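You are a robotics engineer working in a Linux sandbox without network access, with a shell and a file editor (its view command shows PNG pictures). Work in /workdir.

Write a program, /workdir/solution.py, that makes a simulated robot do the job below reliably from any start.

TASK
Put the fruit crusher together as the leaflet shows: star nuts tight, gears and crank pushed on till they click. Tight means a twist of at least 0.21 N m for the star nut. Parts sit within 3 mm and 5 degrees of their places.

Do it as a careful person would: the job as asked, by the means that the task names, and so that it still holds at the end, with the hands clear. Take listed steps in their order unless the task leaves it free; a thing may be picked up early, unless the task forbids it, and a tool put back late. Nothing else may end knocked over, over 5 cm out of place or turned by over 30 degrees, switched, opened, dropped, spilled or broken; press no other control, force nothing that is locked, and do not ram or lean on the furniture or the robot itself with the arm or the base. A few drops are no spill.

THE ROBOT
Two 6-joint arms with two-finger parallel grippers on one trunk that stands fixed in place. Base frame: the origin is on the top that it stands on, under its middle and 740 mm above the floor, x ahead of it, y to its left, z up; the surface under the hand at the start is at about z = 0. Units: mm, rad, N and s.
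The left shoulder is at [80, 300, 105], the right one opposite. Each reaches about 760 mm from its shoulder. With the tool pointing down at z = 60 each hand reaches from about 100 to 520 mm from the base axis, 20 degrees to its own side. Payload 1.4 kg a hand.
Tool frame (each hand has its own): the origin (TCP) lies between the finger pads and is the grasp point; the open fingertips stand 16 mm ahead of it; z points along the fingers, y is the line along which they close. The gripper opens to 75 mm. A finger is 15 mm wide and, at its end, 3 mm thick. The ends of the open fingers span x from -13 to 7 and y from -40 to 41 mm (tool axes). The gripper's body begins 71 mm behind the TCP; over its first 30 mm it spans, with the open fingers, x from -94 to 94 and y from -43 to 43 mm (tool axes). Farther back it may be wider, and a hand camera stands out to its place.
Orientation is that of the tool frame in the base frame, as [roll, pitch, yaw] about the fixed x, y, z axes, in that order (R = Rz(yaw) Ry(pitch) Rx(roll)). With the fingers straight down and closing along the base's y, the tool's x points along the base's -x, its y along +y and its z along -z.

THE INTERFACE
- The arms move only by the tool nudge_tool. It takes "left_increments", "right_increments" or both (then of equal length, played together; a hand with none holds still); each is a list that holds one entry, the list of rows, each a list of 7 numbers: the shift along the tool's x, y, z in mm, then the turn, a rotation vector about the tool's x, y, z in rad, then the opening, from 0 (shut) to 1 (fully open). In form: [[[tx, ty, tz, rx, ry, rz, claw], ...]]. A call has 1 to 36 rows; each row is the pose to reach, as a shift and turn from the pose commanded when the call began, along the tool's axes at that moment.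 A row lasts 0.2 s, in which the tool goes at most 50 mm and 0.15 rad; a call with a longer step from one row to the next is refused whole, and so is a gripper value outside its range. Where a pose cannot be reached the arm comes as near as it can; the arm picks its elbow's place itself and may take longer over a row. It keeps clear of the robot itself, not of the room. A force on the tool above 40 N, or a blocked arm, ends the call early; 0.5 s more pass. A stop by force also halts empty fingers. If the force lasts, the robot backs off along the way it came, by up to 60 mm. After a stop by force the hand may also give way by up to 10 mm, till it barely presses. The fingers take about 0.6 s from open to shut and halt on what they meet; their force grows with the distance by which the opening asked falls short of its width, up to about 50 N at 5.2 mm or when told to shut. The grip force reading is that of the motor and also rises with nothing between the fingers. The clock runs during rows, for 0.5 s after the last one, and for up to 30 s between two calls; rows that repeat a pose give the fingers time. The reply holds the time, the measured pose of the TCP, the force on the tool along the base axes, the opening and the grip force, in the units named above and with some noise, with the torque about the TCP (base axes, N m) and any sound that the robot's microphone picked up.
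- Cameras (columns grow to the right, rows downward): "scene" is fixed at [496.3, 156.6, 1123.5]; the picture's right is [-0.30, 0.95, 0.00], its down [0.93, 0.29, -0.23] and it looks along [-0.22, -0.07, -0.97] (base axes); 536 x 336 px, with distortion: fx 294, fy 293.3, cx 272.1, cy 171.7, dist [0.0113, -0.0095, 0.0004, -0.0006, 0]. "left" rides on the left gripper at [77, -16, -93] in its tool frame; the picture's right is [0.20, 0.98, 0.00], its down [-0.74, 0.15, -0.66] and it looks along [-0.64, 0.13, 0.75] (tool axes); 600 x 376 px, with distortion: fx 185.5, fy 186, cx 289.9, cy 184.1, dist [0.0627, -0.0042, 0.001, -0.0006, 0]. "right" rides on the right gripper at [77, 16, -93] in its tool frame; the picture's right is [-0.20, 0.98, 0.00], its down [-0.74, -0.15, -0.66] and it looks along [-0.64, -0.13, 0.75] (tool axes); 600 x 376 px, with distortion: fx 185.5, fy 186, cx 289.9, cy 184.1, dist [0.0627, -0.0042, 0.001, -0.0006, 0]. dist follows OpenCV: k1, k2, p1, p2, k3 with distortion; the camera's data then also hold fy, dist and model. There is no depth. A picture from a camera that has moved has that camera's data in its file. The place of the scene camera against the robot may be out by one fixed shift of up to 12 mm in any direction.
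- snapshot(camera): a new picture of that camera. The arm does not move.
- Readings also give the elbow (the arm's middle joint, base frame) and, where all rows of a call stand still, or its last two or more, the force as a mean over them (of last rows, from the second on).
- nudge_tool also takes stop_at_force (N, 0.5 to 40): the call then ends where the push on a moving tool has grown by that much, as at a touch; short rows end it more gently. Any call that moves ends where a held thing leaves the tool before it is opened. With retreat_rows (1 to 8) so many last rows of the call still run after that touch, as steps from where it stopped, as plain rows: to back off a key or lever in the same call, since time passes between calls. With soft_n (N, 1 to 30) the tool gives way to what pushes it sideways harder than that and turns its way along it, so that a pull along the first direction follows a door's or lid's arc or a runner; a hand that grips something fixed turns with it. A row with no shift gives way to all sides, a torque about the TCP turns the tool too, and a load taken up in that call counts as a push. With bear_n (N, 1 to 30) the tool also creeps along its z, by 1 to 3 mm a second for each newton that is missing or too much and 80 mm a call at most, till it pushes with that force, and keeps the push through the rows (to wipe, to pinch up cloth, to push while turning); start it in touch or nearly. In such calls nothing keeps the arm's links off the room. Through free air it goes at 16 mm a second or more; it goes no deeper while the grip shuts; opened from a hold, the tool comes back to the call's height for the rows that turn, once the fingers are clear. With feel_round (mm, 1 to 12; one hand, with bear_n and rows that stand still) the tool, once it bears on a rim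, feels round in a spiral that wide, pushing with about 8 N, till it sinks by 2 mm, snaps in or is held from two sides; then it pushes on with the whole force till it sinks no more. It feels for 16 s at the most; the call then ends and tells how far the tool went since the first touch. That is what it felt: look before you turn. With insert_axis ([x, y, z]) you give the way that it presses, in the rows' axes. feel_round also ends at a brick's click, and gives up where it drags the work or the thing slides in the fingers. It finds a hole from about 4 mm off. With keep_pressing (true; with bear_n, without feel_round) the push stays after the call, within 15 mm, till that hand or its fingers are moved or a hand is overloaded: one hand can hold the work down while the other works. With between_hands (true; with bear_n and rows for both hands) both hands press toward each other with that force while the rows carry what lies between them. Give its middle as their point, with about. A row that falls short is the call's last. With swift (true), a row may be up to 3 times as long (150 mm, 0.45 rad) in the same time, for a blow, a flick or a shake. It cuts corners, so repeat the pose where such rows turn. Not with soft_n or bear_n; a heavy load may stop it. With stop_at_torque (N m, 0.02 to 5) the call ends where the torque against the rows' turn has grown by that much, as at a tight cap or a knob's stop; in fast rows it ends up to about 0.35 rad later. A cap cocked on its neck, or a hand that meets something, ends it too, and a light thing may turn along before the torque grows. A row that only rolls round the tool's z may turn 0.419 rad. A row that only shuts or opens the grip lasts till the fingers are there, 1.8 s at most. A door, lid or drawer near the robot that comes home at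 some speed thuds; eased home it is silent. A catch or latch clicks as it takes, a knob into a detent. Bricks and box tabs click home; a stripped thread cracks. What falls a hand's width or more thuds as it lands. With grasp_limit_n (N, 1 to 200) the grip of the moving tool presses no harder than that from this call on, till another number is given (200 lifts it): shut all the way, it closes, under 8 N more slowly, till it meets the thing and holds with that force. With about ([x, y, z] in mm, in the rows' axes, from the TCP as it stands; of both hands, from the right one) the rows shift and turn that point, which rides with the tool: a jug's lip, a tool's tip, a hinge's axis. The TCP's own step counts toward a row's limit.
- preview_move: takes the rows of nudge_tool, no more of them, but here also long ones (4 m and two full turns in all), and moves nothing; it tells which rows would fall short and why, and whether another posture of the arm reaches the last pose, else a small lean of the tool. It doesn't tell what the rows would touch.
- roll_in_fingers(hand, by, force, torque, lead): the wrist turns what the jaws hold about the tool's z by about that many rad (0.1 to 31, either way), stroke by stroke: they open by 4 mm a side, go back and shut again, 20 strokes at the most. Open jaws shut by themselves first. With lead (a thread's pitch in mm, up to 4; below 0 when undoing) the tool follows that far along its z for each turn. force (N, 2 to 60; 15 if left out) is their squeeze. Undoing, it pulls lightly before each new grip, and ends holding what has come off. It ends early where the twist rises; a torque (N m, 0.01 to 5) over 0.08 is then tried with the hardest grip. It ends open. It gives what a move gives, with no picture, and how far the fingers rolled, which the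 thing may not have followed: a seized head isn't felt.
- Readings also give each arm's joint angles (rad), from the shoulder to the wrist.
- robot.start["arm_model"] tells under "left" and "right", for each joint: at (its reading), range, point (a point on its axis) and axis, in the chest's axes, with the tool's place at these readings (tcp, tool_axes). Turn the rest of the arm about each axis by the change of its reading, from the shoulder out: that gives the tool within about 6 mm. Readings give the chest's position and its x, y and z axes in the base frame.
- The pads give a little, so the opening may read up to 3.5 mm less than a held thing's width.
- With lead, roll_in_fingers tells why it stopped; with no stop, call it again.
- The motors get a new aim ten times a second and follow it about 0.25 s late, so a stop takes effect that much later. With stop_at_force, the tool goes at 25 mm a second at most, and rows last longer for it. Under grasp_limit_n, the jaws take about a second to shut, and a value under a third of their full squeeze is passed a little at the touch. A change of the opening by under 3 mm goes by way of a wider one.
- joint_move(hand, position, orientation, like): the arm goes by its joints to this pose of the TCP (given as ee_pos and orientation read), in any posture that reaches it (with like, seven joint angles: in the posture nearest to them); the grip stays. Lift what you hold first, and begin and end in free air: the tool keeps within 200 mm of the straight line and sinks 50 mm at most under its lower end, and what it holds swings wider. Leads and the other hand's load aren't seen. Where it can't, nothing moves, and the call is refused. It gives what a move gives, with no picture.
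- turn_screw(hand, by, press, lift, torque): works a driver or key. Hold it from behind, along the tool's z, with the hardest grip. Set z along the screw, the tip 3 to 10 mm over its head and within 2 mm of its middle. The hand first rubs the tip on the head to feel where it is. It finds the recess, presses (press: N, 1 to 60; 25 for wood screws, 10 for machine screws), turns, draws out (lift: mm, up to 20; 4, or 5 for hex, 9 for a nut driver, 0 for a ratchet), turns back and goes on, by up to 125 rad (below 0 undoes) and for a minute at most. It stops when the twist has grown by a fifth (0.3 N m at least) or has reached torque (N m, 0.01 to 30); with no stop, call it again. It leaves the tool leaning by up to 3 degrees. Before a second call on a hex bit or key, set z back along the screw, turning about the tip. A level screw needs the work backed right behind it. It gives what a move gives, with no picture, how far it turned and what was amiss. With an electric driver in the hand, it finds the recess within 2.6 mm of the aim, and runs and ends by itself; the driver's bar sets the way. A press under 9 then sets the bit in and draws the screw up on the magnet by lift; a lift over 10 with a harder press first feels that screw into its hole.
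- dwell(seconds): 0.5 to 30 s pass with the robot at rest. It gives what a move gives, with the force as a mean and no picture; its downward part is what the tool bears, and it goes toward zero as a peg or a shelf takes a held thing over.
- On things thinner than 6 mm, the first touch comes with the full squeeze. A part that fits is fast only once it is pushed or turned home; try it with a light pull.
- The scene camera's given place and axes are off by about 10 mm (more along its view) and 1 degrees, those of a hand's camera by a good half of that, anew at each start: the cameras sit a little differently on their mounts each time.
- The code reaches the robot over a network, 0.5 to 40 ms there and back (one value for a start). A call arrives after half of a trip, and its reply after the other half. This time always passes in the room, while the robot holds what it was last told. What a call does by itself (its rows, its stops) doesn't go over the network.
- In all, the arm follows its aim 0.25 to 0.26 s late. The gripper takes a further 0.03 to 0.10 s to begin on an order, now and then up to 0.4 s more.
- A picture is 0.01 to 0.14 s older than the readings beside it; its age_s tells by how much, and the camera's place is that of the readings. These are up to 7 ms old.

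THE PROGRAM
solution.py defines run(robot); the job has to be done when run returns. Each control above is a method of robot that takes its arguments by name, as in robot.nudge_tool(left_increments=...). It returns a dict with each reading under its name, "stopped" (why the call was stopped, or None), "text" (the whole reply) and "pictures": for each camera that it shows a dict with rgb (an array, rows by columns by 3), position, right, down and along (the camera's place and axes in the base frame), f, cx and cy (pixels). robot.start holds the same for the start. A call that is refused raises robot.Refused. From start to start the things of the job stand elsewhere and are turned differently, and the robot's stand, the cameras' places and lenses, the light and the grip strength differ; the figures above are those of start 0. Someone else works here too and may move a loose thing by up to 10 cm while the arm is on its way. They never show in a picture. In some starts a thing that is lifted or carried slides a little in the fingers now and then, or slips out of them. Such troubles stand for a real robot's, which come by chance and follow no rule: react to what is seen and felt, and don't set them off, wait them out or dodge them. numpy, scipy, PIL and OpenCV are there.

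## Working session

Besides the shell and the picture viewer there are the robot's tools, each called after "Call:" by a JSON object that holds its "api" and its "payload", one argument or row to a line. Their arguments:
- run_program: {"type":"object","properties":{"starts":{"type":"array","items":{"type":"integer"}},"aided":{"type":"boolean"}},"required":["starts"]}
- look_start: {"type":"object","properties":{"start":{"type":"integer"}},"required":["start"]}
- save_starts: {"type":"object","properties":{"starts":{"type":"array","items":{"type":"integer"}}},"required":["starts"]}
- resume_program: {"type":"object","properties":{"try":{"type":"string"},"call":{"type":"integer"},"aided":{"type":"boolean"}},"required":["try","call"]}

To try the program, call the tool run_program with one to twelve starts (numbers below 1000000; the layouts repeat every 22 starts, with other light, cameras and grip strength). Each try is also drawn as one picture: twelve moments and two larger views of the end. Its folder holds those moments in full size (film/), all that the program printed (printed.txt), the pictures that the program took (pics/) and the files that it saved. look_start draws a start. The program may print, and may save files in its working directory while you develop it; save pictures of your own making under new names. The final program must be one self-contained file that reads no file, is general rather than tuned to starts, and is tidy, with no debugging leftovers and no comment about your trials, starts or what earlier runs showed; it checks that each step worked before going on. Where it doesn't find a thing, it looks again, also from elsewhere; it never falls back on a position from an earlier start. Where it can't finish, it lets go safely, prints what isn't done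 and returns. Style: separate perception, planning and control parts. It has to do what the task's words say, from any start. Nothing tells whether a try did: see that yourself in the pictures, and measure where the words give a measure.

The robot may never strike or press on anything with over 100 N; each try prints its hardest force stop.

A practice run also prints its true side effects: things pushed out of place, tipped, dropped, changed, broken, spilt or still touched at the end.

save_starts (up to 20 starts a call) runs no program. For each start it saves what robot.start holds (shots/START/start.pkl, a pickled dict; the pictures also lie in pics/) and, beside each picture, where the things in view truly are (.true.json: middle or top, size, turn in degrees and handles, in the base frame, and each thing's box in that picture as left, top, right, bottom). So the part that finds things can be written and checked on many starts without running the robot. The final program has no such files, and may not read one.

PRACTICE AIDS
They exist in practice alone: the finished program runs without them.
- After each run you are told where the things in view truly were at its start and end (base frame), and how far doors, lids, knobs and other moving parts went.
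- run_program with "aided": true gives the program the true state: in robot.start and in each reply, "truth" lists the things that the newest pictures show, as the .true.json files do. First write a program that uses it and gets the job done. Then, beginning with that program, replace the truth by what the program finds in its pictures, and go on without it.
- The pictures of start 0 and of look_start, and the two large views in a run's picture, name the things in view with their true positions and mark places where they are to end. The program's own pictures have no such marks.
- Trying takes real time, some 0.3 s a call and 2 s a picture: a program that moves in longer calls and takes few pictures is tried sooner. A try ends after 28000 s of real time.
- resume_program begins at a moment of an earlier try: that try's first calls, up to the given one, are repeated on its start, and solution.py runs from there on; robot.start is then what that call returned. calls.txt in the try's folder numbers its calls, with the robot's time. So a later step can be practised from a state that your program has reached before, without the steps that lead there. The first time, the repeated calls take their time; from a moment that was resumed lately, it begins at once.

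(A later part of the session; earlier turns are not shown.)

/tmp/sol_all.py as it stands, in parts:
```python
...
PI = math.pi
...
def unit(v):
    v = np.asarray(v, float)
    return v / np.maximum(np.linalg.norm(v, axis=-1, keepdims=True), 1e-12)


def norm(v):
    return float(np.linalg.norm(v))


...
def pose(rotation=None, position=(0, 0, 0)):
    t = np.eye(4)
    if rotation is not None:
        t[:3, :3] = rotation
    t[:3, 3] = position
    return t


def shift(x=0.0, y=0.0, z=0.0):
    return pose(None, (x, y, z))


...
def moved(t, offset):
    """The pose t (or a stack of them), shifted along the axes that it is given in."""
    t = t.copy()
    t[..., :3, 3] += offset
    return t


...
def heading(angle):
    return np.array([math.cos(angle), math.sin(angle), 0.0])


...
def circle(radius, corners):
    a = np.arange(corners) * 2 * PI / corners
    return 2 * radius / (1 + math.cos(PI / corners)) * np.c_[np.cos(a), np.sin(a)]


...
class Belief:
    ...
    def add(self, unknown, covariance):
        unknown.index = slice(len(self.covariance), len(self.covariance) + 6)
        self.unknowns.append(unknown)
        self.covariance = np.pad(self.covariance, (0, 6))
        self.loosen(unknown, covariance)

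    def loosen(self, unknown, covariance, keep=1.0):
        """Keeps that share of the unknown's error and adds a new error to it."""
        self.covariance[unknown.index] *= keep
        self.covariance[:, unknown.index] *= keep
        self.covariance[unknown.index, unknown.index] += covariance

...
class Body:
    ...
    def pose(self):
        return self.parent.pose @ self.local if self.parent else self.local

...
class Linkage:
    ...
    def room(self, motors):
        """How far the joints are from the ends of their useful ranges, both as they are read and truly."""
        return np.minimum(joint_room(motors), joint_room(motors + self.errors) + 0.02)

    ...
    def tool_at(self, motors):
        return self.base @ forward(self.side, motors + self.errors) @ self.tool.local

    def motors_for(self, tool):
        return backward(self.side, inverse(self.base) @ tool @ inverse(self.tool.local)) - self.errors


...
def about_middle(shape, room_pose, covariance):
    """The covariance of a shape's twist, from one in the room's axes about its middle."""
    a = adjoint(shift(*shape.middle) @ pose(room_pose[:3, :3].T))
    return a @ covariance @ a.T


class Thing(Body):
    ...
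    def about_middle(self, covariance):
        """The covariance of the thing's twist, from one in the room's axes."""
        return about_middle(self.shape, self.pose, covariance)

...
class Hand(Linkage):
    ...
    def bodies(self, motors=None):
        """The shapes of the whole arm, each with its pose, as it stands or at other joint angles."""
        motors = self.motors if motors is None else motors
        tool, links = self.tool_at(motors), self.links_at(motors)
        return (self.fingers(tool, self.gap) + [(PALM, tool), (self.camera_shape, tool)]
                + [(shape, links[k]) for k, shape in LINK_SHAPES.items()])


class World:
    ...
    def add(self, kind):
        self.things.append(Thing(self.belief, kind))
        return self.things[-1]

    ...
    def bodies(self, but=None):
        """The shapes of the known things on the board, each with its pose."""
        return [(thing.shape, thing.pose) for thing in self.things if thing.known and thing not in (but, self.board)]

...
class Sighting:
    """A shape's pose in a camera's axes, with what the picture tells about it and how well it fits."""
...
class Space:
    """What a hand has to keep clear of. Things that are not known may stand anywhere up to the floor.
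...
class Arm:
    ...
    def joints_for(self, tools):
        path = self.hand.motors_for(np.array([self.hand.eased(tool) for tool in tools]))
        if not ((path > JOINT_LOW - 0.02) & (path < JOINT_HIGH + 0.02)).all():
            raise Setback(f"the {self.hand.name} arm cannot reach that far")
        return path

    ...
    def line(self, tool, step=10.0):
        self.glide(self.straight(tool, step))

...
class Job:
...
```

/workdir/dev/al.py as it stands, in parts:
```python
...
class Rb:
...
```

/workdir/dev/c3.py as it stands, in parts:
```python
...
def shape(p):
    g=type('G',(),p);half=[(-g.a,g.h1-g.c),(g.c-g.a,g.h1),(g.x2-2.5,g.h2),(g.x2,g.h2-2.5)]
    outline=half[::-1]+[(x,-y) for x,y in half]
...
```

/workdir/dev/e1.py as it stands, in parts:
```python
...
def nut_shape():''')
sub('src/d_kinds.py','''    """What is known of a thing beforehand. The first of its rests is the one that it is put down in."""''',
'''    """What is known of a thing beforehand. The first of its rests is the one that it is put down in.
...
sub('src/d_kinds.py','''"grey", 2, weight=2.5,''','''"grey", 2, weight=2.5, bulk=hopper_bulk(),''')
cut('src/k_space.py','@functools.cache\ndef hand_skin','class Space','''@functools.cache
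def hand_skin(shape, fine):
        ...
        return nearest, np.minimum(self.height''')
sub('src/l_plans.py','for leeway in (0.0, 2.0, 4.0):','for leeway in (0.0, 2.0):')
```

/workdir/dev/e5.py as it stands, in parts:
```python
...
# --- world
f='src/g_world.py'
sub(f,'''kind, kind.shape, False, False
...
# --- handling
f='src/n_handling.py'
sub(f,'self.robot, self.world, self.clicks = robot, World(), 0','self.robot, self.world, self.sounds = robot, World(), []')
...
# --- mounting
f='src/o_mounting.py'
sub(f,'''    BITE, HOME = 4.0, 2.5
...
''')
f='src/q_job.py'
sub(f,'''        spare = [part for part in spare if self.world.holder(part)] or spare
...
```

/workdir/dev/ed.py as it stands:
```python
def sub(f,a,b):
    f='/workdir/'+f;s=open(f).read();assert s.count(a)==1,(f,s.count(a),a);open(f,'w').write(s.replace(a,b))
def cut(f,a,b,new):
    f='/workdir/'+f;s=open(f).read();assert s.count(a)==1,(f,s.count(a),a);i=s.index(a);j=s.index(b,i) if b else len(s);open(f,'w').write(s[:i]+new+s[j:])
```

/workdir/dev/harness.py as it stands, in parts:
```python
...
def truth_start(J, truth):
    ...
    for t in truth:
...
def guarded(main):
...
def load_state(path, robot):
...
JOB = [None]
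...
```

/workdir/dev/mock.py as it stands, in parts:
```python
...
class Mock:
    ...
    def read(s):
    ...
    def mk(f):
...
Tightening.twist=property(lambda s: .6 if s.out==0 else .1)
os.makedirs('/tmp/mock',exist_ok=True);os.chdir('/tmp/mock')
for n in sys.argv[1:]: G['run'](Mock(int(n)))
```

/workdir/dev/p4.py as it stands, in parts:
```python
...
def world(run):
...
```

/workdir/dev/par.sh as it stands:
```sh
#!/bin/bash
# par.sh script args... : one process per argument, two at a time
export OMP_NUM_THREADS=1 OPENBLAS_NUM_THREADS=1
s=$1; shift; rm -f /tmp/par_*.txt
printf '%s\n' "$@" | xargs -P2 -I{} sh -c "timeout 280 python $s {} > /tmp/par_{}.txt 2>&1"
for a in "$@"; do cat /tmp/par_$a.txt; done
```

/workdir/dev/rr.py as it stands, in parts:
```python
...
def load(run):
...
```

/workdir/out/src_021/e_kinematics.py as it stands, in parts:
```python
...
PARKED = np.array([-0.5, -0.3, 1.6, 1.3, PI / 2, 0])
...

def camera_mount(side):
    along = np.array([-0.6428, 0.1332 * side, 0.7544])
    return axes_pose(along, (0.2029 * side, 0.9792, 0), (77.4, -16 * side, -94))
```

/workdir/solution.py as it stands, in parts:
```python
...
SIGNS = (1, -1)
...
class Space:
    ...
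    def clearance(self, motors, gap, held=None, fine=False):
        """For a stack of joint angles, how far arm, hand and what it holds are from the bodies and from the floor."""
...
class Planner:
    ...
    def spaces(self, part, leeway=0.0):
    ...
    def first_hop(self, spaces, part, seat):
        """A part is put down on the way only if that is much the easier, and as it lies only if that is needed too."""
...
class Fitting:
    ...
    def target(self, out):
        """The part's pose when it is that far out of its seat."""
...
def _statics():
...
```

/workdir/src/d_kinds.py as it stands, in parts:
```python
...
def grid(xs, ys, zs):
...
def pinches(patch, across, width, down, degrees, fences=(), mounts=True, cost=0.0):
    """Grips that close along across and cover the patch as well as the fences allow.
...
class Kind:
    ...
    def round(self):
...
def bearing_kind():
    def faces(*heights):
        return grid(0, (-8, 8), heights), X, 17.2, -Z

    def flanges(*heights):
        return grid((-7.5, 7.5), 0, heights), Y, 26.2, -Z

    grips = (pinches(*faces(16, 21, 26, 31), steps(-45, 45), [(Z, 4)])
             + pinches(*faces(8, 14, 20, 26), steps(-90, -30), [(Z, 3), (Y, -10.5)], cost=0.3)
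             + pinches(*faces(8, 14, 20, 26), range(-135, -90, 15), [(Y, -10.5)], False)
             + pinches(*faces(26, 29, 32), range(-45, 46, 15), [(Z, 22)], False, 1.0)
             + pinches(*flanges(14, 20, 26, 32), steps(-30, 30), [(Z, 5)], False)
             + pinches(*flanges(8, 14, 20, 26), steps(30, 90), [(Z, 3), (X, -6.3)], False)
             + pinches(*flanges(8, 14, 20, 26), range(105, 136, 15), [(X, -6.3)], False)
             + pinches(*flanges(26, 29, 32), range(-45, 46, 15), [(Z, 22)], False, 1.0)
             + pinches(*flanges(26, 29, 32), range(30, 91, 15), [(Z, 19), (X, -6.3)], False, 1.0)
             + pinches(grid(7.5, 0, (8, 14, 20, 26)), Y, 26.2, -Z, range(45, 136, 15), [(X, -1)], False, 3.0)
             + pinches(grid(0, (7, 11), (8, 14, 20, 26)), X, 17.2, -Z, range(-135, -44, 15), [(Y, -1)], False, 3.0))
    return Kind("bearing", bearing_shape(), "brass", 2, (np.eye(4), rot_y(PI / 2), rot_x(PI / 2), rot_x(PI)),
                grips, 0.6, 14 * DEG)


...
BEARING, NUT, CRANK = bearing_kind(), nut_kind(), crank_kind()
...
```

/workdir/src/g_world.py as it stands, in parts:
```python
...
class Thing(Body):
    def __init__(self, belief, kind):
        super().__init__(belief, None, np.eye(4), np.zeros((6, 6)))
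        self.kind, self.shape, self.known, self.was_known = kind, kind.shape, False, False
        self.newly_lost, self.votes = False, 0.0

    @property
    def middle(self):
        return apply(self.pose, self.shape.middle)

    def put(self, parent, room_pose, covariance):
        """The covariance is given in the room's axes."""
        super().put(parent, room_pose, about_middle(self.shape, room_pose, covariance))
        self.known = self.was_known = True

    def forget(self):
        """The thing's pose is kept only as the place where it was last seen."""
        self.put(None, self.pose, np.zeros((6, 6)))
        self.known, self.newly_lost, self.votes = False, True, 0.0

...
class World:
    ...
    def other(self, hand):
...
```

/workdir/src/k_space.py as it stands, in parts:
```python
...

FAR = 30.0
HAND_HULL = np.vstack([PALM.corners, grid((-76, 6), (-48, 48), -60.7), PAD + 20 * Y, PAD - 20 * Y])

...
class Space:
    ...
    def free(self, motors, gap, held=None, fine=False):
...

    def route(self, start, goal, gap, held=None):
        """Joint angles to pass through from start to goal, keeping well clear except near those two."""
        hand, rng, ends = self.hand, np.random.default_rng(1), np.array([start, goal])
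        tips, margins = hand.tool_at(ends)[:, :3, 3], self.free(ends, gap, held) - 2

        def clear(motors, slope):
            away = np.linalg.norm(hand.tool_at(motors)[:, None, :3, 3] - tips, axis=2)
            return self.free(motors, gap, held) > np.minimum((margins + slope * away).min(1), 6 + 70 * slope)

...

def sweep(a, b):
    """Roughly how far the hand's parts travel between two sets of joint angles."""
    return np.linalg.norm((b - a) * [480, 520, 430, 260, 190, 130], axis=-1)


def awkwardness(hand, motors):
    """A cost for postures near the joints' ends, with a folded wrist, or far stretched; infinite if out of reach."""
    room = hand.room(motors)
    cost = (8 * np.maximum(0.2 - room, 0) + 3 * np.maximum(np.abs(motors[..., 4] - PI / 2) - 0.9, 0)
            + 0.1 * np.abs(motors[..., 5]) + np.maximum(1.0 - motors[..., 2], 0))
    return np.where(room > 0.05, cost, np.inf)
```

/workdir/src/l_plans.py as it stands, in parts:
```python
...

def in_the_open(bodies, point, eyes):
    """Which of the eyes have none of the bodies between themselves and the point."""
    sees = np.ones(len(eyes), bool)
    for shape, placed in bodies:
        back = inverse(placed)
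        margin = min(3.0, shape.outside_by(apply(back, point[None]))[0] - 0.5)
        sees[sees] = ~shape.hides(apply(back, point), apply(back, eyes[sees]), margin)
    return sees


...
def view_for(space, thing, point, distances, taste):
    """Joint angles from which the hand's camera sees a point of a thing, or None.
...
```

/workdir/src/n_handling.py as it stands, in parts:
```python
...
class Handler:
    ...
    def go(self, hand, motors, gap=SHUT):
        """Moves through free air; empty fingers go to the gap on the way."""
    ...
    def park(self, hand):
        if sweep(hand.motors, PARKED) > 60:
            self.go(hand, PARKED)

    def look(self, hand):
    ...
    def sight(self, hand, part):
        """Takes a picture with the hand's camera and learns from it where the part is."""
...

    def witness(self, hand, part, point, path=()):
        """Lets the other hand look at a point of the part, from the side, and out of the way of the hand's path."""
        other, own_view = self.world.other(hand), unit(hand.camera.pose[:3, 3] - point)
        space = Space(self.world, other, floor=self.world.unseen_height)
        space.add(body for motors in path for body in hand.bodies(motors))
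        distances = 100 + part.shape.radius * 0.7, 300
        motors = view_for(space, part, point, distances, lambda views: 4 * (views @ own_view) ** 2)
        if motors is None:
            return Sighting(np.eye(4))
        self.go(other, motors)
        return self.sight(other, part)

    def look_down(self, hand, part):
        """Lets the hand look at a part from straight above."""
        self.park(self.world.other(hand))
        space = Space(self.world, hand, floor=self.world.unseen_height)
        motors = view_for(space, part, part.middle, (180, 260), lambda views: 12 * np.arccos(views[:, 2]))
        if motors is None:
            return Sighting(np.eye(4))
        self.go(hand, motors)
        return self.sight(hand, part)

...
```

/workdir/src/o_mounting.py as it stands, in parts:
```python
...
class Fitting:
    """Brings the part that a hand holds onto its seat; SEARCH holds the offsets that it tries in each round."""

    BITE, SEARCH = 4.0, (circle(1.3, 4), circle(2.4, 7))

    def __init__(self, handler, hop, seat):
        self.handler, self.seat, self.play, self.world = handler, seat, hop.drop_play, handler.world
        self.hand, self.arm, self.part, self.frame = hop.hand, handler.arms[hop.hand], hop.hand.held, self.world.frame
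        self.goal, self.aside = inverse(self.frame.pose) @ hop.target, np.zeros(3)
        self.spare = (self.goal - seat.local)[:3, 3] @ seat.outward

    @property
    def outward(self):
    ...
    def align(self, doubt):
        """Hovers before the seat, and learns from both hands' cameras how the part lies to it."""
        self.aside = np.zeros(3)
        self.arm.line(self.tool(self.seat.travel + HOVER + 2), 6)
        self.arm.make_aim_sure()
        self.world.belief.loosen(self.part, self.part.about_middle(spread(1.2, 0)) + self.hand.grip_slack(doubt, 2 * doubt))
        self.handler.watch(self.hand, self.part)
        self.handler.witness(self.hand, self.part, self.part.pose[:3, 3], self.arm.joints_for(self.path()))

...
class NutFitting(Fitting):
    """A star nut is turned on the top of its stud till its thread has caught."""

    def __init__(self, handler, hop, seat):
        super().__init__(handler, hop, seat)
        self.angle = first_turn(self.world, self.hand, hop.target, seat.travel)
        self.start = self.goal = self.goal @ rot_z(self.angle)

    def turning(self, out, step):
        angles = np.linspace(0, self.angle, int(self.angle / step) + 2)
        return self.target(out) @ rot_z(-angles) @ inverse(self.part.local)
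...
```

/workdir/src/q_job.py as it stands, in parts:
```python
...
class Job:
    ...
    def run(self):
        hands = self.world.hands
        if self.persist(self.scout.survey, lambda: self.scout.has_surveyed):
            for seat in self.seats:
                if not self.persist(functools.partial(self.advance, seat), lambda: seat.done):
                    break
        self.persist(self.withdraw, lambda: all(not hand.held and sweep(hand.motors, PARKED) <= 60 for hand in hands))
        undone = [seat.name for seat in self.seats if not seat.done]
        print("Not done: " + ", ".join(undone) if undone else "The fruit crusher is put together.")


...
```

```bash
cd /workdir/dev; cat > e2.py <<'E'
from ed import *
sub('src/k_space.py','''FAR = 30.0
''','''class NoWay(Setback):
    pass


FAR = 30.0
''')
sub('src/k_space.py','''class NoWay(Setback):
    pass
''','''class NoWay(Setback):
    """An arm cannot get where it should through free air."""
''')
cut('src/k_space.py','    def route(self','def sweep','''    def stops_between(self, ends):
        """Joint angles that a route may pass: first a few likely ones, then many that are chosen by chance."""
        hand, rng, likely = self.hand, np.random.default_rng(1), []
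        for end in ends:
            tool = hand.tool_at(end)
            likely += [hand.motors_for(moved(tool @ shift(z=-back), up * Z)) for back in (0, 40) for up in (30, 70, 130)]
            likely += [hand.motors_for(moved(tool, 40 * heading(k * PI / 2) + 80 * Z)) for k in range(4)]
            likely += [end - angle * np.eye(6)[1] for angle in (0.15, 0.35, 0.6)]
        middle = ends.mean(0) * [1, 0, 0, 0, 0, 1] + [0, -0.1, 1.3, 1.2, PI / 2, 0]
        scatter = np.linspace(0, 1, 56)[:, None] * rng.normal(0, [0.6, 0.3, 0.3, 0.3, 0.4, 0.6], (3, 56, 6))
        by_chance = np.vstack(np.array([middle, *ends])[:, None] + scatter)
        return [stops[hand.room(stops) > -0.02] for stops in (np.vstack([likely, by_chance[:56:4]]), by_chance)]

    def route(self, start, goal, gap, held=None):
        """Joint angles to pass through from start to goal, keeping well clear except near those two."""
        hand, ends = self.hand, np.array([start, goal])
        tips, margins = hand.tool_at(ends)[:, :3, 3], self.free(ends, gap, held) - 2
        likely, by_chance = self.stops_between(ends)
        stops = np.vstack([ends, likely, by_chance])

        def clear(motors, slope):
            away = np.linalg.norm(hand.tool_at(motors)[:, None, :3, 3] - tips, axis=2)
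            return self.free(motors, gap, held) > np.minimum((margins + slope * away).min(1), 6 + 70 * slope)

        @functools.cache
        def passable(a, b, slope):
            path = np.linspace(stops[a], stops[b], int(sweep(stops[a], stops[b]) / 20) + 5)[1:-1]
            return all(clear(path[k::3], slope).all() for k in (1, 2, 0))

        few = 2 + len(likely)
        for slope, count in ((0.2, few), (0.1, few), (0.1, len(stops)), (0.01, len(stops))):
            lengths = sweep(stops[:count, None], stops[:count]) + 150
            if not passable(0, 1, slope):
                lengths[:, 2 + np.flatnonzero(~clear(stops[2:count], slope))] = np.inf
            for _ in range(8 * count):
                before, way = dijkstra(lengths, indices=0, return_predecessors=True)[1], [1]
                while way[0] > 0:
                    way.insert(0, before[way[0]])
                if way[0] < 0:
                    break
                blocked = next((leg for leg in zip(way, way[1:]) if not passable(*leg, slope)), None)
                if not blocked:
                    return list(stops[way[1:]])
                lengths[blocked] = np.inf
        raise NoWay(f"no free way for the {hand.name} arm")


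''')
sub('src/n_handling.py','''        if sweep(hand.motors, PARKED) > 60:
            self.go(hand, PARKED)
''','''        """Takes an arm out of the way; if the other one hems it in, that goes first."""
        if not hand.parked:
            try:
                self.go(hand, PARKED)
            except NoWay:
                self.go(self.world.other(hand), PARKED)
                self.go(hand, PARKED)
''')
sub('src/g_world.py','''    @property
    def has_lost_part''','''    @property
    def parked(self):
        return sweep(self.motors, PARKED) <= 60

    @property
    def has_lost_part''')
sub('src/q_job.py','if sweep(hand.motors, PARKED) > 60:','if not hand.parked:')
sub('src/q_job.py','not hand.held and sweep(hand.motors, PARKED) <= 60 for','hand.parked and not hand.held for')
cut('src/k_space.py','def sweep','def awkwardness','')
sub('src/e_kinematics.py','def camera_mount','''def sweep(a, b):
    """Roughly how far the hand's parts travel between two sets of joint angles."""
    return np.linalg.norm((b - a) * [480, 520, 430, 260, 190, 130], axis=-1)


def camera_mount''')
E
python e2.py; python r2.py; cat /tmp/wv.txt
```

```text
023_start32 floor 0.0 [] other [0.99 0.39 1.28 1.38 1.78 0.99] [250.8   10.47 140.14] tool [372.93  14.72 167.81] [-0.18 -0.55 -0.82] room 0.22234977968229927 0.2083267379082436
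 ends (array([ 8.41, 30.  ]), array([139.71, 174.77]))
 line [  8.  -4. -11. -11.   4.  19.  30.  30.  30.  30.  30.  30.  30.  30.  30.  30.  30.  30.  30.  30.] [140. 145. 151. 156. 161. 166. 170. 175. 179. 180. 180. 180. 181. 180. 180. 179. 179. 178. 176. 175.]
[[ 0.22  0.39  1.19  1.22  1.08  1.49]
 [-0.5  -0.3   1.6   1.3   1.57  0.  ]]
0.9819211959838867
023_start24 floor 0.0 [] other [-0.5  -0.31  1.59  1.31  1.58 -0.  ] [ 265.13 -415.46  257.61] tool [ 373.93 -107.26   69.6 ] [ 0.35 -0.16 -0.92] room 0.3016577100359483 0.08402123594565623
 ends (array([ 7.59, 17.8 ]), array([29.92, 17.96]))
 line [  8.  11.  14.  12.   2.  -9. -20. -19. -17. -15. -15. -15. -10.  -2.  10.  15.   5.   0.   8.  18.] [ 30.  18.   8.   0.  -7. -12. -15. -16. -16. -15. -12.  -7.  -1.   5.  11.  11.  11.  12.  15.  18.]
[[ 0.95  0.23  0.85  1.04  1.75  0.58]
 [ 0.11 -0.05  1.32  1.26  1.54  0.44]
 [-0.52  0.47  2.06  1.41  0.67  0.68]]
1.1783826351165771
start26 star nut pre [ 3.  -1.8 -1.3] | 0 [-3.9  1.7 -3. ] 4.3 s0.59 | 0.45 [-1.7  2.  -4.8] 2.7 s0.61 | 0.8 [-1.6  1.8 -4.4] 2.4 s0.62
start26 star nut pre [ 4.1 -2.7  1.5] | 0 [ 3.9 -2.6  6. ] 4.7 s0.51 | 0.45 [-0.1 -0.2  0.2] 0.2 s0.57 | 0.8 [-0.1  0.3 -0.4] 0.3 s0.55
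the left arm was stopped while it pressed
the star nut lies 5 mm and 30 degrees from where it did
start26 star nut pre [ 3.3 -2.4 -0.6] | 0 [ 3.  -2.   0.1] 3.6 s0.43 | 0.45 [-0.   0.1  0.4] 0.1 s0.67 | 0.8 [-0.   0.   0.4] 0.0 s0.66
start26 star nut pre [ 1.  -1.4  0.1] | 0 [-1.5  1.6 -4.2] 2.2 s0.59 | 0.45 [-0.8 -0.6  0.5] 1.0 s0.48 | 0.8 [-0.9 -0.6  0.5] 1.0 s0.48
```

```bash
cd /workdir/dev; cat > e3.py <<'E'
from ed import *
cut('src/n_handling.py','    def witness','    def look_down','''    def witness(self, hand, part, point, path=(), flatness=0.0):
        """Lets the other hand look at a point of the part, from the side, and out of the way of the hand's path.

        This tells how far the part is from the hand's own camera, which that camera hardly can.
        """
        other, own_ray = self.world.other(hand), hand.camera.pose[:3, 3] - point
        space = Space(self.world, other, floor=self.world.unseen_height)
        space.add(body for motors in path for body in hand.bodies(motors))

        def taste(views):
            past_fingers = in_the_open(hand.bodies()[:2], point, point + 150 * views, 10.0)
            return 4 * (views @ unit(own_ray)) ** 2 + flatness * views[:, 2] ** 2 + 1.5 * ~past_fingers

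        motors = view_for(space, part, point, (100 + part.shape.radius * 0.7, 300), taste)
        if motors is None:
            return Sighting(np.eye(4))
        self.go(other, motors)
        if hand.held is part:
            depth = np.r_[0.6 * own_ray / part.shape.radius, 0, 0, 0]
            self.world.belief.loosen(part, part.about_middle(np.outer(depth, depth)))
        return self.sight(other, part)

''')
sub('src/l_plans.py','''def in_the_open(bodies, point, eyes):
    """Which of the eyes have none of the bodies between themselves and the point."""''','''def in_the_open(bodies, point, eyes, berth=3.0):
    """Which of the eyes have none of the bodies between themselves and the point, nor within the berth of that line."""''')
sub('src/l_plans.py','margin = min(3.0, shape','margin = min(berth, shape')
sub('src/o_mounting.py','''    BITE, SEARCH = 4.0, (circle(1.3, 4), circle(2.4, 7))
''','''    BITE, SEARCH, FLAT_VIEW = 4.0, (circle(1.3, 4), circle(2.4, 7)), 0.0
''')
sub('src/o_mounting.py','self.arm.joints_for(self.path()))','self.arm.joints_for(self.path()), self.FLAT_VIEW)')
sub('src/o_mounting.py','''    """A star nut is turned on the top of its stud till its thread has caught."""
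''','''    """A star nut is turned on the top of its stud till its thread has caught. Its collar shows only from low down."""

    FLAT_VIEW = 6.0
''')
E
python e3.py; cat > xb.py <<'E'
def main(robot):
    J = JOB[0] = Job(robot); truth_start(J, robot.start['truth']); J.seats = J.seats[:5]; J.run()
run = guarded(main)
E
cat > mk.py <<'E'
# mock with its own log:  mk.py N  (prints the plans)
import sys,os,subprocess
n=sys.argv[1];src=open('/workdir/dev/mock.py').read().replace("'/tmp/mock'",f"'/tmp/mock{n}'");exec(src)
for l in open('log.txt'):
    if any(k in l for k in ('==','SETBACK','GAVE','NUDGE')) or 'strokes' in l and os.environ.get('S'): print(n,' '.join(l.split())[:190])
E
python build.py xb.py; ./par.sh mk.py 16 12; cat /tmp/wv.txt
```

```text
The fruit crusher is put together.
clock 322 cpu 74 {'calls': 208, 'pics': 59}
16 0.0 == pulp dish right lies [ 290. -220. 30.] grip [-0.1 0.3 -1. ] [64. -5.5 39.4] final [345.1 -45.5 81.7] [ 0.1 0.3 -1. ] 6.8 cpu1
16 13.4 == pulp dish right held [ 289.8 -220.3 59.4] grip [-0.1 0.3 -1. ] [64. -5.3 39.4] final [345.1 -45.3 81.7] [ 0.1 0.3 -1. ] 6.5 cpu1
16 54.3 NUDGE right [0. 1. 0.] z [ 0.2 0.2 -1. ] x [-1. 0.3 -0.1] cpu2
16 81.6 NUDGE left [-1. 0. 0.] z [ 0.1 0. -1. ] x [-1. 0. -0.1] cpu4
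16 106.5 == bearing right lies [ 479. -375. 29.] grip [ 0. -0.3 -1. ] [ 0. 5.8 21.9] final [306.2 16.1 102.9] [ 0.3 -0. -1. ] 5.4 cpu19
16 115.9 == bearing right held [ 478.8 -375.2 58.4] grip [ 0. -0.3 -1. ] [ 0. 5.7 21.9] final [306.3 16.2 102.9] [ 0.3 -0. -1. ] 4.9 cpu19
16 134.6 == bearing right lies [ 519. -207. 17.] grip [ 0. -0.3 -1. ] [ 0. 5.8 21.9] final [262.2 16.1 102.9] [ 0.3 -0. -1. ] 5.2 cpu31
16 149.3 == bearing right held [ 518.9 -206.9 46.4] grip [-0. -0.3 -1. ] [-0. 5.8 21.9] final [262.2 16.1 102.9] [ 0.3 -0. -1. ] 4.7 cpu32
16 167.8 == bearing right lies [ 442. -107. 29.] grip [ 0. 0.3 -1. ] [ 0. 6.2 27.2] rest [ 440. -183.9 39.2] [ 0. 0.3 -1. ] 10.6 cpu44
16 181.8 == bearing right held [ 441.9 -107. 58.3] grip [-0. 0.3 -1. ] [-0. 6.2 27.3] rest [ 440. -183.9 39.3] [-0. 0.3 -1. ] 9.7 cpu47
16 190.6 == bearing right lies [ 440. -190.1 29. ] grip [ 0. -0.1 -1. ] [ 0. 4.8 21.9] final [307.2 -96.2 102.9] [ 0.1 -0. -1. ] 5.1 cpu55
16 204.0 == bearing right held [ 439.9 -190.2 58.4] grip [ 0. -0.1 -1. ] [ 0. 4.8 21.8] final [307.2 -96.1 102.8] [ 0.1 -0. -1. ] 4.7 cpu55
16 225.6 == bearing right lies [519. -77. 9.] grip [-1. 0. -0.] [15.5 0. 23. ] rest [ 460. -196.1 36.1] [-0. 0. -1.] 23.2 cpu61
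16 243.8 == bearing right held [519. -77. 38.7] grip [-1. -0. 0.] [15.6 0. 23. ] rest [ 460. -196.1 36.2] [-0. -0. -1.] 16.9 cpu66
16 252.6 == bearing right lies [ 460. -190.1 20.6] grip [-0.8 0. -0.6] [15.8 0. 17.8] rest [ 444.9 -190.1 35.1] [ 0.6 -0. -0.8] 12.1 cpu70
16 264.6 == bearing right held [ 459.8 -190.1 50. ] grip [-0.8 -0. -0.6] [15.8 -0. 17.8] rest [ 444.9 -190.1 35.1] [ 0.6 0. -0.8] 10.7 cpu73
16 277.2 == bearing right lies [ 460. -190.1 29. ] grip [ 0. -0.1 -1. ] [ 0. 4.8 21.9] final [263.2 -96.2 102.9] [ 0.1 -0. -1. ] 5.1 cpu73
16 288.2 == bearing right held [ 460. -190.1 58.4] grip [-0. -0.1 -1. ] [ 0. 4.8 21.8] final [263.2 -96.1 102.8] [ 0.1 -0. -1. ] 4.7 cpu73
The fruit crusher is put together.
clock 286 cpu 53 {'calls': 174, 'pics': 49}
12 0.0 == pulp dish right lies [ 250. -140. 30.] grip [-0.1 0.3 -1. ] [ 64. -20.5 39.4] final [345.1 -10.5 81.7] [ 0.1 0.3 -1. ] 7.4 cpu1
12 14.2 == pulp dish right held [ 249.9 -140.1 59.6] grip [-0.1 0.3 -1. ] [ 64. -20.4 39.4] final [345.1 -10.4 81.7] [ 0.1 0.3 -1. ] 6.8 cpu1
12 47.4 NUDGE right [0. 1. 0.] z [ 0.2 0.2 -1. ] x [-1. 0.3 -0.1] cpu3
12 75.9 NUDGE left [-1. 0. 0.] z [ 0. 0. -1.] x [-1. 0. -0.] cpu4
12 100.6 == bearing right lies [ 484. -308. 29.] grip [ 0. -0.4 -0.9] [ 0. 6.8 21.7] final [305.2 66.2 102.7] [ 0.4 -0. -0.9] 5.8 cpu13
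12 110.8 == bearing right held [ 483.9 -308. 58.4] grip [ 0. -0.4 -0.9] [ 0. 6.8 21.7] final [305.2 66.2 102.7] [ 0.4 -0. -0.9] 5.0 cpu13
12 130.5 == bearing right lies [ 485. -236. 29.] grip [ 0. 0.4 -0.9] [ 0. 5.3 29. ] final [273.3 66.2 110. ] [ 0.4 -0. -0.9] 5.4 cpu24
12 146.5 == bearing right held [ 484.9 -236. 58.4] grip [-0. 0.4 -0.9] [ 0. 5.3 28.9] final [273.3 66.1 109.9] [ 0.4 0. -0.9] 4.9 cpu25
12 171.5 == bearing right lies [494. -93. 29.] grip [ 0. -0.3 -1. ] [ 0. 5.8 21.9] final [306.2 -46.1 102.9] [ 0.3 -0. -1. ] 6.9 cpu35
12 190.4 == bearing right held [494. -93. 58.7] grip [-0. -0.3 -1. ] [-0. 5.8 22. ] final [306.2 -46.2 103. ] [ 0.3 -0. -1. ] 4.6 cpu36
12 209.9 == bearing left lies [135. 35. 17.] grip [-0.1 0. -1. ] [-5.8 0. 24.8] rest [375. 225.7 36.8] [-0.1 0.1 -1. ] 10.9 cpu45
12 225.8 == bearing left held [135. 35.2 46.5] grip [-0.1 0. -1. ] [-5.8 0. 24.8] rest [375. 225.7 36.8] [-0.1 0.1 -1. ] 10.3 cpu51
12 241.3 == bearing left lies [380.1 223. 29. ] grip [ 0. -0.4 -0.9] [ 0. -5.3 29. ] final [273.3 -46.1 110. ] [ 0.4 -0. -0.9] 5.5 cpu53
12 250.4 == bearing left held [379.9 223. 58.5] grip [ 0. -0.4 -0.9] [-0. -5.3 29. ] final [273.3 -46.2 110. ] [ 0.4 0. -0.9] 5.1 cpu53
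start26 star nut pre [ 3.  -1.8 -1.3] | 0 [-3.9  1.7 -3. ] 4.3 s0.59 | 0.45 [-1.7  2.  -4.8] 2.7 s0.61 | 0.8 [-1.6  1.8 -4.4] 2.4 s0.62
start26 star nut pre [ 4.1 -2.7  1.5] | 0 [ 3.9 -2.6  6. ] 4.7 s0.51 | 0.45 [-0.1 -0.2  0.2] 0.2 s0.57 | 0.8 [-0.1  0.3 -0.4] 0.3 s0.55
the left arm was stopped while it pressed
the star nut lies 5 mm and 30 degrees from where it did
start26 star nut pre [ 3.3 -2.4 -0.6] | 0 [ 3.  -2.   0.1] 3.6 s0.43 | 0.45 [-0.   0.1  0.4] 0.1 s0.67 | 0.8 [-0.   0.   0.4] 0.0 s0.66
start26 star nut pre [ 1.  -1.4  0.1] | 0 [-1.5  1.6 -4.2] 2.2 s0.59 | 0.45 [-0.8 -0.6  0.5] 1.0 s0.48 | 0.8 [-0.9 -0.6  0.5] 1.0 s0.48
start26 star nut pre [ 0.6  1.8 -0.1] | 0 [0.8 0.3 0.3] 0.9 s0.55 | 0.45 [0.9 0.1 0.4] 0.9 s0.56 | 0.8 [0.9 0.1 0.4] 0.9 s0.56
```

```bash
cd /workdir/dev; cat > e4.py <<'E'
from ed import *
sub('src/d_kinds.py','''range(-135, -44, 15), [(Y, -1)], False, 3.0))
''','''range(-135, -44, 15), [(Y, -1)], False, 3.0))
    for sign in SIGNS:
        grips += pinches(grid((-1, 3, 7), (8 * sign, 12 * sign), 17), Z, 34, -X, range(-30, 31, 15), [(X, -5)], False, 1.5)
''')
E
python e4.py; cat > p9.py <<'E'
# plans from a real state: p9.py run state seat
from al import *
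run,st,k=sys.argv[1].split(':')
rb=Rb();rb.start=None
import io
def ld():
    G={};exec(open(f'/workdir/runs/{run}/solution.py').read(),G)
    S=_statics();S['robot']=rb
    class U(pickle.Unpickler):
        def persistent_load(s,n): return S.get(n,BEARING.grips[0])
    return U(open(f'/workdir/runs/{run}/state_{st}.pkl','rb')).load()
J=ld();W=J.world;seat=J.seats[int(k)]
for p in J.parts:
    if p.kind is seat.kind and p not in [s.part for s in J.seats]:
        for lee in (0,2):
            t=time.time();hop=J.planner.first_hop(J.planner.spaces(p,lee),p,seat)
            if hop:
                T=hop.source@hop.grip.tool;S=Space(W,hop.hand,ignore=[p],other_arm=False);m=hop.hand.motors_for(T)
                print(run,p.middle,p.pose[:3,2],'lee',lee,hop.hand.name,'w',hop.grip.width,'at',T[:3,3],'z',T[:3,2],'x',T[:3,0],'cost',round(hop.cost,1),'play',hop.pick_play,'clear',np.ravel(S.clearance(m[None],hop.grip.width+2*hop.pick_play,fine=True)),'room',hop.hand.room(m).round(2),'to',hop.target[:3,3],round(time.time()-t));break
            else: print(run,p.middle,'none at',lee,round(time.time()-t))
E
./par.sh p9.py 023_start38:3:4 023_start12:3:4 022_start16:3:4 022_start3:3:4 2>&1 | cut -c1-260;  cat /tmp/wv.txt | tail -n +8
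```

```text
Traceback (most recent call last):
  File "/workdir/dev/p9.py", line 12, in <module>
    J=ld();W=J.world;seat=J.seats[int(k)]
  File "/workdir/dev/p9.py", line 8, in ld
    S=_statics();S['robot']=rb
      ^^^^^^^^
NameError: name '_statics' is not defined
Traceback (most recent call last):
  File "/workdir/dev/p9.py", line 12, in <module>
    J=ld();W=J.world;seat=J.seats[int(k)]
  File "/workdir/dev/p9.py", line 8, in ld
    S=_statics();S['robot']=rb
      ^^^^^^^^
NameError: name '_statics' is not defined
Traceback (most recent call last):
  File "/workdir/dev/p9.py", line 12, in <module>
    J=ld();W=J.world;seat=J.seats[int(k)]
  File "/workdir/dev/p9.py", line 8, in ld
    S=_statics();S['robot']=rb
      ^^^^^^^^
NameError: name '_statics' is not defined
Traceback (most recent call last):
  File "/workdir/dev/p9.py", line 12, in <module>
    J=ld();W=J.world;seat=J.seats[int(k)]
  File "/workdir/dev/p9.py", line 8, in ld
    S=_statics();S['robot']=rb
      ^^^^^^^^
NameError: name '_statics' is not defined
```

```bash
cd /workdir/dev; python - <<'E'
s=open('p9.py').read();i=s.index('import io');j=s.index('J=ld()');s=s[:i]+s[j:].replace("J=ld()","J=load_state(f'/workdir/runs/{run}/state_{st}.pkl',rb)");open('p9.py','w').write(s)
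E
./par.sh p9.py 023_start38:3:4 023_start12:3:4 022_start16:3:4 022_start3:3:4 2>&1 | cut -c1-260;  cat /tmp/wv.txt | tail -n +8
```

```text
023_start38 [519.3 -68.2   9.6] [ 1.  -0.1 -0. ] lee 0 right w 34 at [519.9 -64.4  21.6] z [ 0.   0.5 -0.9] x [-0.1 -0.9 -0.5] cost 20.1 play 4.0 clear [30.   2.2] room 0.47 to [ 458.2 -183.9   20.6] 15
023_start12 [140.7  30.5  16.9] [-0. -0.  1.] lee 0 left w 26.2 at [143.6  35.6  24.6] z [ 0.1  0.1 -1. ] x [0.5 0.9 0.1] cost 10.3 play 8.0 clear [9.6 3.8] room 0.49 to [389.4 217.   12. ] 19
022_start16 [516.2 -79.    9.7] none at 0 7
022_start16 [516.2 -79.    9.7] [ 1.   0.  -0.2] lee 2 right w 34 at [518.1 -71.3  20.5] z [-0.2  0.5 -0.9] x [0.1 0.9 0.5] cost 21.2 play 4.0 clear [30.  -0.1] room 0.24 to [ 265.4 -311.7   20.6] 10
022_start3 [147.6 -30.7   4. ] none at 0 7
022_start3 [147.6 -30.7   4. ] [-0.4 -0.9  0. ] lee 2 right w 26.2 at [144.  -38.2  18.6] z [ 0.3  0.6 -0.7] x [-0.3 -0.7 -0.7] cost 17.3 play 4.0 clear [11.1 -0.4] room 0.06 to [203.4 -95.5  13. ] 7
```

```bash
cd /workdir; pkill -f wv.py; ps aux | grep -v grep | grep python | head; ls src dev | head -120; wc -l src/*.py; cat /tmp/wv.txt | tail -40
```

```text
dev:
a1.py
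al.py
b1.py
b2.py
b3.py
b4.py
build.py
c1.py
c2.py
c3.py
cache.py
ck.py
crops.py
e1.py
e2.py
e3.py
e4.py
e5.py
ed.py
ex1.py
ex2.py
ex3.py
ex4.py
f1.py
f2.py
f3.py
f4.py
f5.py
f6.py
f7.py
fr.py
fr2.py
g1.py
g2.py
g3.py
g4.py
g5.py
g6.py
g7.py
h1.py
harness.py
kin.py
leaf.py
lg.sh
load.py
log.txt
mk.py
mock.py
mock0.py
mont.py
n1.py
nuts.py
old_solids.py
ov.py
p1.py
p2.py
p3.py
p4.py
p5.py
p6.py
p7.py
p8.py
p9.py
par.sh
q.py
q1.py
q2.py
q3.py
q4.py
r1.py
r2.py
replay.py
rp.py
rr.py
s1.py
s2.py
s3.py
s4.py
s5.py
s6.py
s7.py
sheet.py
st.py
survey_lib.py
t1.py
t2.py
t3.py
t4.py
t5.py
t6.py
t7.py
t8.py
tri.py
v.py
vis0.py
w1.py
w2.py
w3.py
w4.py
w5.py
w6.py
worlds.py
wv.py
x1.py
x2.py
x3.py
x4.py
xb.py
xfull.py
xmock.py
xsurvey.py
xsweep.py
z.py

src:
a_geometry.py
b_solids.py
c_models.py
d_kinds.py
   154 src/a_geometry.py
   183 src/b_solids.py
   154 src/c_models.py
   239 src/d_kinds.py
    94 src/e_kinematics.py
   170 src/f_belief.py
   127 src/g_world.py
   270 src/h_pictures.py
   125 src/i_eyes.py
   243 src/j_finding.py
   141 src/k_space.py
   384 src/l_plans.py
   157 src/m_arms.py
   189 src/n_handling.py
   351 src/o_mounting.py
    86 src/p_scout.py
    93 src/q_job.py
  3160 total
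start15 black gear pre [0.6 0.6 1.1] | 0 [-0.2 -0.6 -0.1] 0.2 s0.51 | 0.45 [-0.3 -0.7 -0.2] 0.4 s0.52 | 0.8 [-0.3 -0.7 -0.3] 0.4 s0.52
start15 crank pre [ 1.  -0.7  0.3] | 0 [ 1.2 -1.   0.4] 1.2 s0.51 | 0.45 [ 1.1 -1.   0.4] 1.2 s0.51 | 0.8 [ 1.1 -1.   0.5] 1.2 s0.51
The fruit crusher is put together.
start17 star nut pre [-2.6 -2.7 -4.2] | 0 [-0.8 -0.3  0.4] 0.8 s0.63 | 0.45 [-0.7 -0.1  0.6] 0.7 s0.65 | 0.8 [-0.6 -0.1  0.6] 0.7 s0.65
start17 star nut pre [ 2.2  1.3 -1.7] | 0 [0.6 0.9 0.8] 1.1 s0.68 | 0.45 [0.7 0.6 0.9] 0.9 s0.70 | 0.8 [0.7 0.5 0.9] 0.8 s0.69
start17 white gear pre [0.4 1.2 1.8] | 0 [ 0.2  0.2 -0.1] 0.2 s0.54 | 0.45 [ 0.1  0.1 -0.5] 0.5 s0.53 | 0.8 [ 0.1  0.1 -0.6] 0.6 s0.53
start17 black gear pre [1.3 0.8 2. ] | 0 [-0.3 -0.3  0.1] 0.3 s0.53 | 0.45 [-0.4 -0.4 -0.1] 0.5 s0.54 | 0.8 [-0.5 -0.5 -0.2] 0.5 s0.55
start17 crank pre [ 0.2 -1.3 -1. ] | 0 [ 0.3 -1.4 -0.6] 0.7 s0.58 | 0.45 [ 0.3 -1.4 -0.5] 0.6 s0.58 | 0.8 [ 0.3 -1.4 -0.5] 0.6 s0.58
The fruit crusher is put together.
start19 star nut pre [-2.8 -0.8 -4.6] | 0 [-0.7  0.9 -0.2] 1.1 s0.76 | 0.45 [-0.5  1.1  0.1] 1.2 s0.76 | 0.8 [-0.4  1.1  0.1] 1.2 s0.76
start19 star nut pre [-0.5 -1.1 -0.6] | 0 [-0.8 -0.  -0. ] 0.8 s0.60 | 0.45 [-0.8  0.1 -0.1] 0.8 s0.63 | 0.8 [-0.8  0.1 -0.1] 0.8 s0.63
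start19 white gear pre [-0.6  0.9  2.5] | 0 [-0.9  0.9  2.1] 2.3 s0.50 | 0.45 [-0.8  0.9  2.1] 2.3 s0.50 | 0.8 [-0.8  0.9  2.1] 2.3 s0.50
start19 black gear pre [0.9 1.3 1.1] | 0 [0.1 0.3 0. ] 0.1 s0.58 | 0.45 [-0.   0.2 -0.2] 0.2 s0.58 | 0.8 [-0.1  0.2 -0.2] 0.2 s0.58
start19 crank pre [0.2 0.2 0.4] | 0 [ 0.2 -0.2  0.2] 0.3 s0.57 | 0.45 [ 0.2 -0.3  0.1] 0.3 s0.57 | 0.8 [ 0.2 -0.3  0.1] 0.2 s0.57
The fruit crusher is put together.
start30 star nut pre [-1.3 -2.  -4.9] | 0 [-0.4  0.2 -0.8] 0.4 s0.62 | 0.45 [-0.3  0.4 -0.5] 0.5 s0.62 | 0.8 [-0.2  0.4 -0.5] 0.5 s0.62
start30 star nut pre [ 1.7  0.  -2.6] | 0 [-1.1  0.1 -0.5] 1.1 s0.88 | 0.45 [-1.1 -0.2 -0.5] 1.1 s0.89 | 0.8 [-1.1 -0.1 -0.7] 1.1 s0.89
start30 white gear pre [-0.   0.5  0.1] | 0 [0.1 0.3 0.1] 0.1 s0.64 | 0.45 [0.  0.3 0.1] 0.1 s0.64 | 0.8 [0.  0.3 0.1] 0.1 s0.64
start30 black gear pre [0.6 0.6 0.6] | 0 [ 0.3  0.2 -0. ] 0.3 s0.65 | 0.45 [ 0.3  0.1 -0.1] 0.3 s0.65 | 0.8 [ 0.2  0.1 -0.1] 0.3 s0.65
start30 crank pre [-0.5 -1.7 -0.6] | 0 [-0.1 -1.2  0.8] 0.8 s0.64 | 0.45 [-0.1 -1.1  1.2] 1.2 s0.64 | 0.8 [-0.2 -1.1  1.3] 1.3 s0.64
The fruit crusher is put together.
start7 star nut pre [-1.4 -1.4 -3.5] | 0 [0.3 0.1 0.5] 0.3 s0.72 | 0.45 [0.5 0.2 0.9] 0.5 s0.73 | 0.8 [0.5 0.2 0.9] 0.5 s0.73
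start7 star nut pre [ 1.3 -0.5 -3.3] | 0 [-1.1 -0.  -1. ] 1.1 s0.74 | 0.45 [-1.3 -0.8 -0.9] 1.5 s0.66 | 0.8 [-1.3 -0.9 -0.9] 1.6 s0.66
start7 white gear pre [ 0.7  2.6 -0.5] | 0 [ 0.8  0.8 -0.2] 0.9 s0.80 | 0.45 [ 0.8  0.4 -0.1] 0.8 s0.80 | 0.8 [ 0.8  0.3 -0. ] 0.8 s0.80
start7 black gear pre [ 0.9 -0.1  1. ] | 0 [ 0.7 -0.5  0.1] 0.7 s0.61 | 0.45 [ 0.6 -0.6 -0.1] 0.6 s0.62 | 0.8 [ 0.6 -0.6 -0.1] 0.6 s0.61
start7 crank pre [ 0.3 -0.3  1.2] | 0 [ 0.3 -1.   0.4] 0.5 s0.52 | 0.45 [ 0.3 -1.2 -0.4] 0.5 s0.52 | 0.8 [ 0.2 -1.2 -0.5] 0.6 s0.52
The fruit crusher is put together.
start24 star nut pre [-0.6 -0.9 -5. ] | 0 [ 0.4  0.2 -0.4] 0.4 s0.65 | 0.45 [ 0.4  0.3 -0.1] 0.5 s0.65 | 0.8 [ 0.4  0.3 -0. ] 0.5 s0.66
start24 star nut pre [ 1.9  1.8 -4.2] | 0 [-0.5 -0.3 -0.6] 0.5 s0.64 | 0.45 [-1.2 -0.3 -0.3] 1.2 s0.58 | 0.8 [-1.1 -0.3 -0.3] 1.2 s0.58
no free way for the left arm
no free way for the left arm
no free way for the left arm
no free way for the left arm
GAVE UP 10 white gear
no free way for the left arm
no free way for the left arm
no free way for the left arm
no free way for the left arm
no free way for the left arm
Not done: white gear, black gear, crank
```

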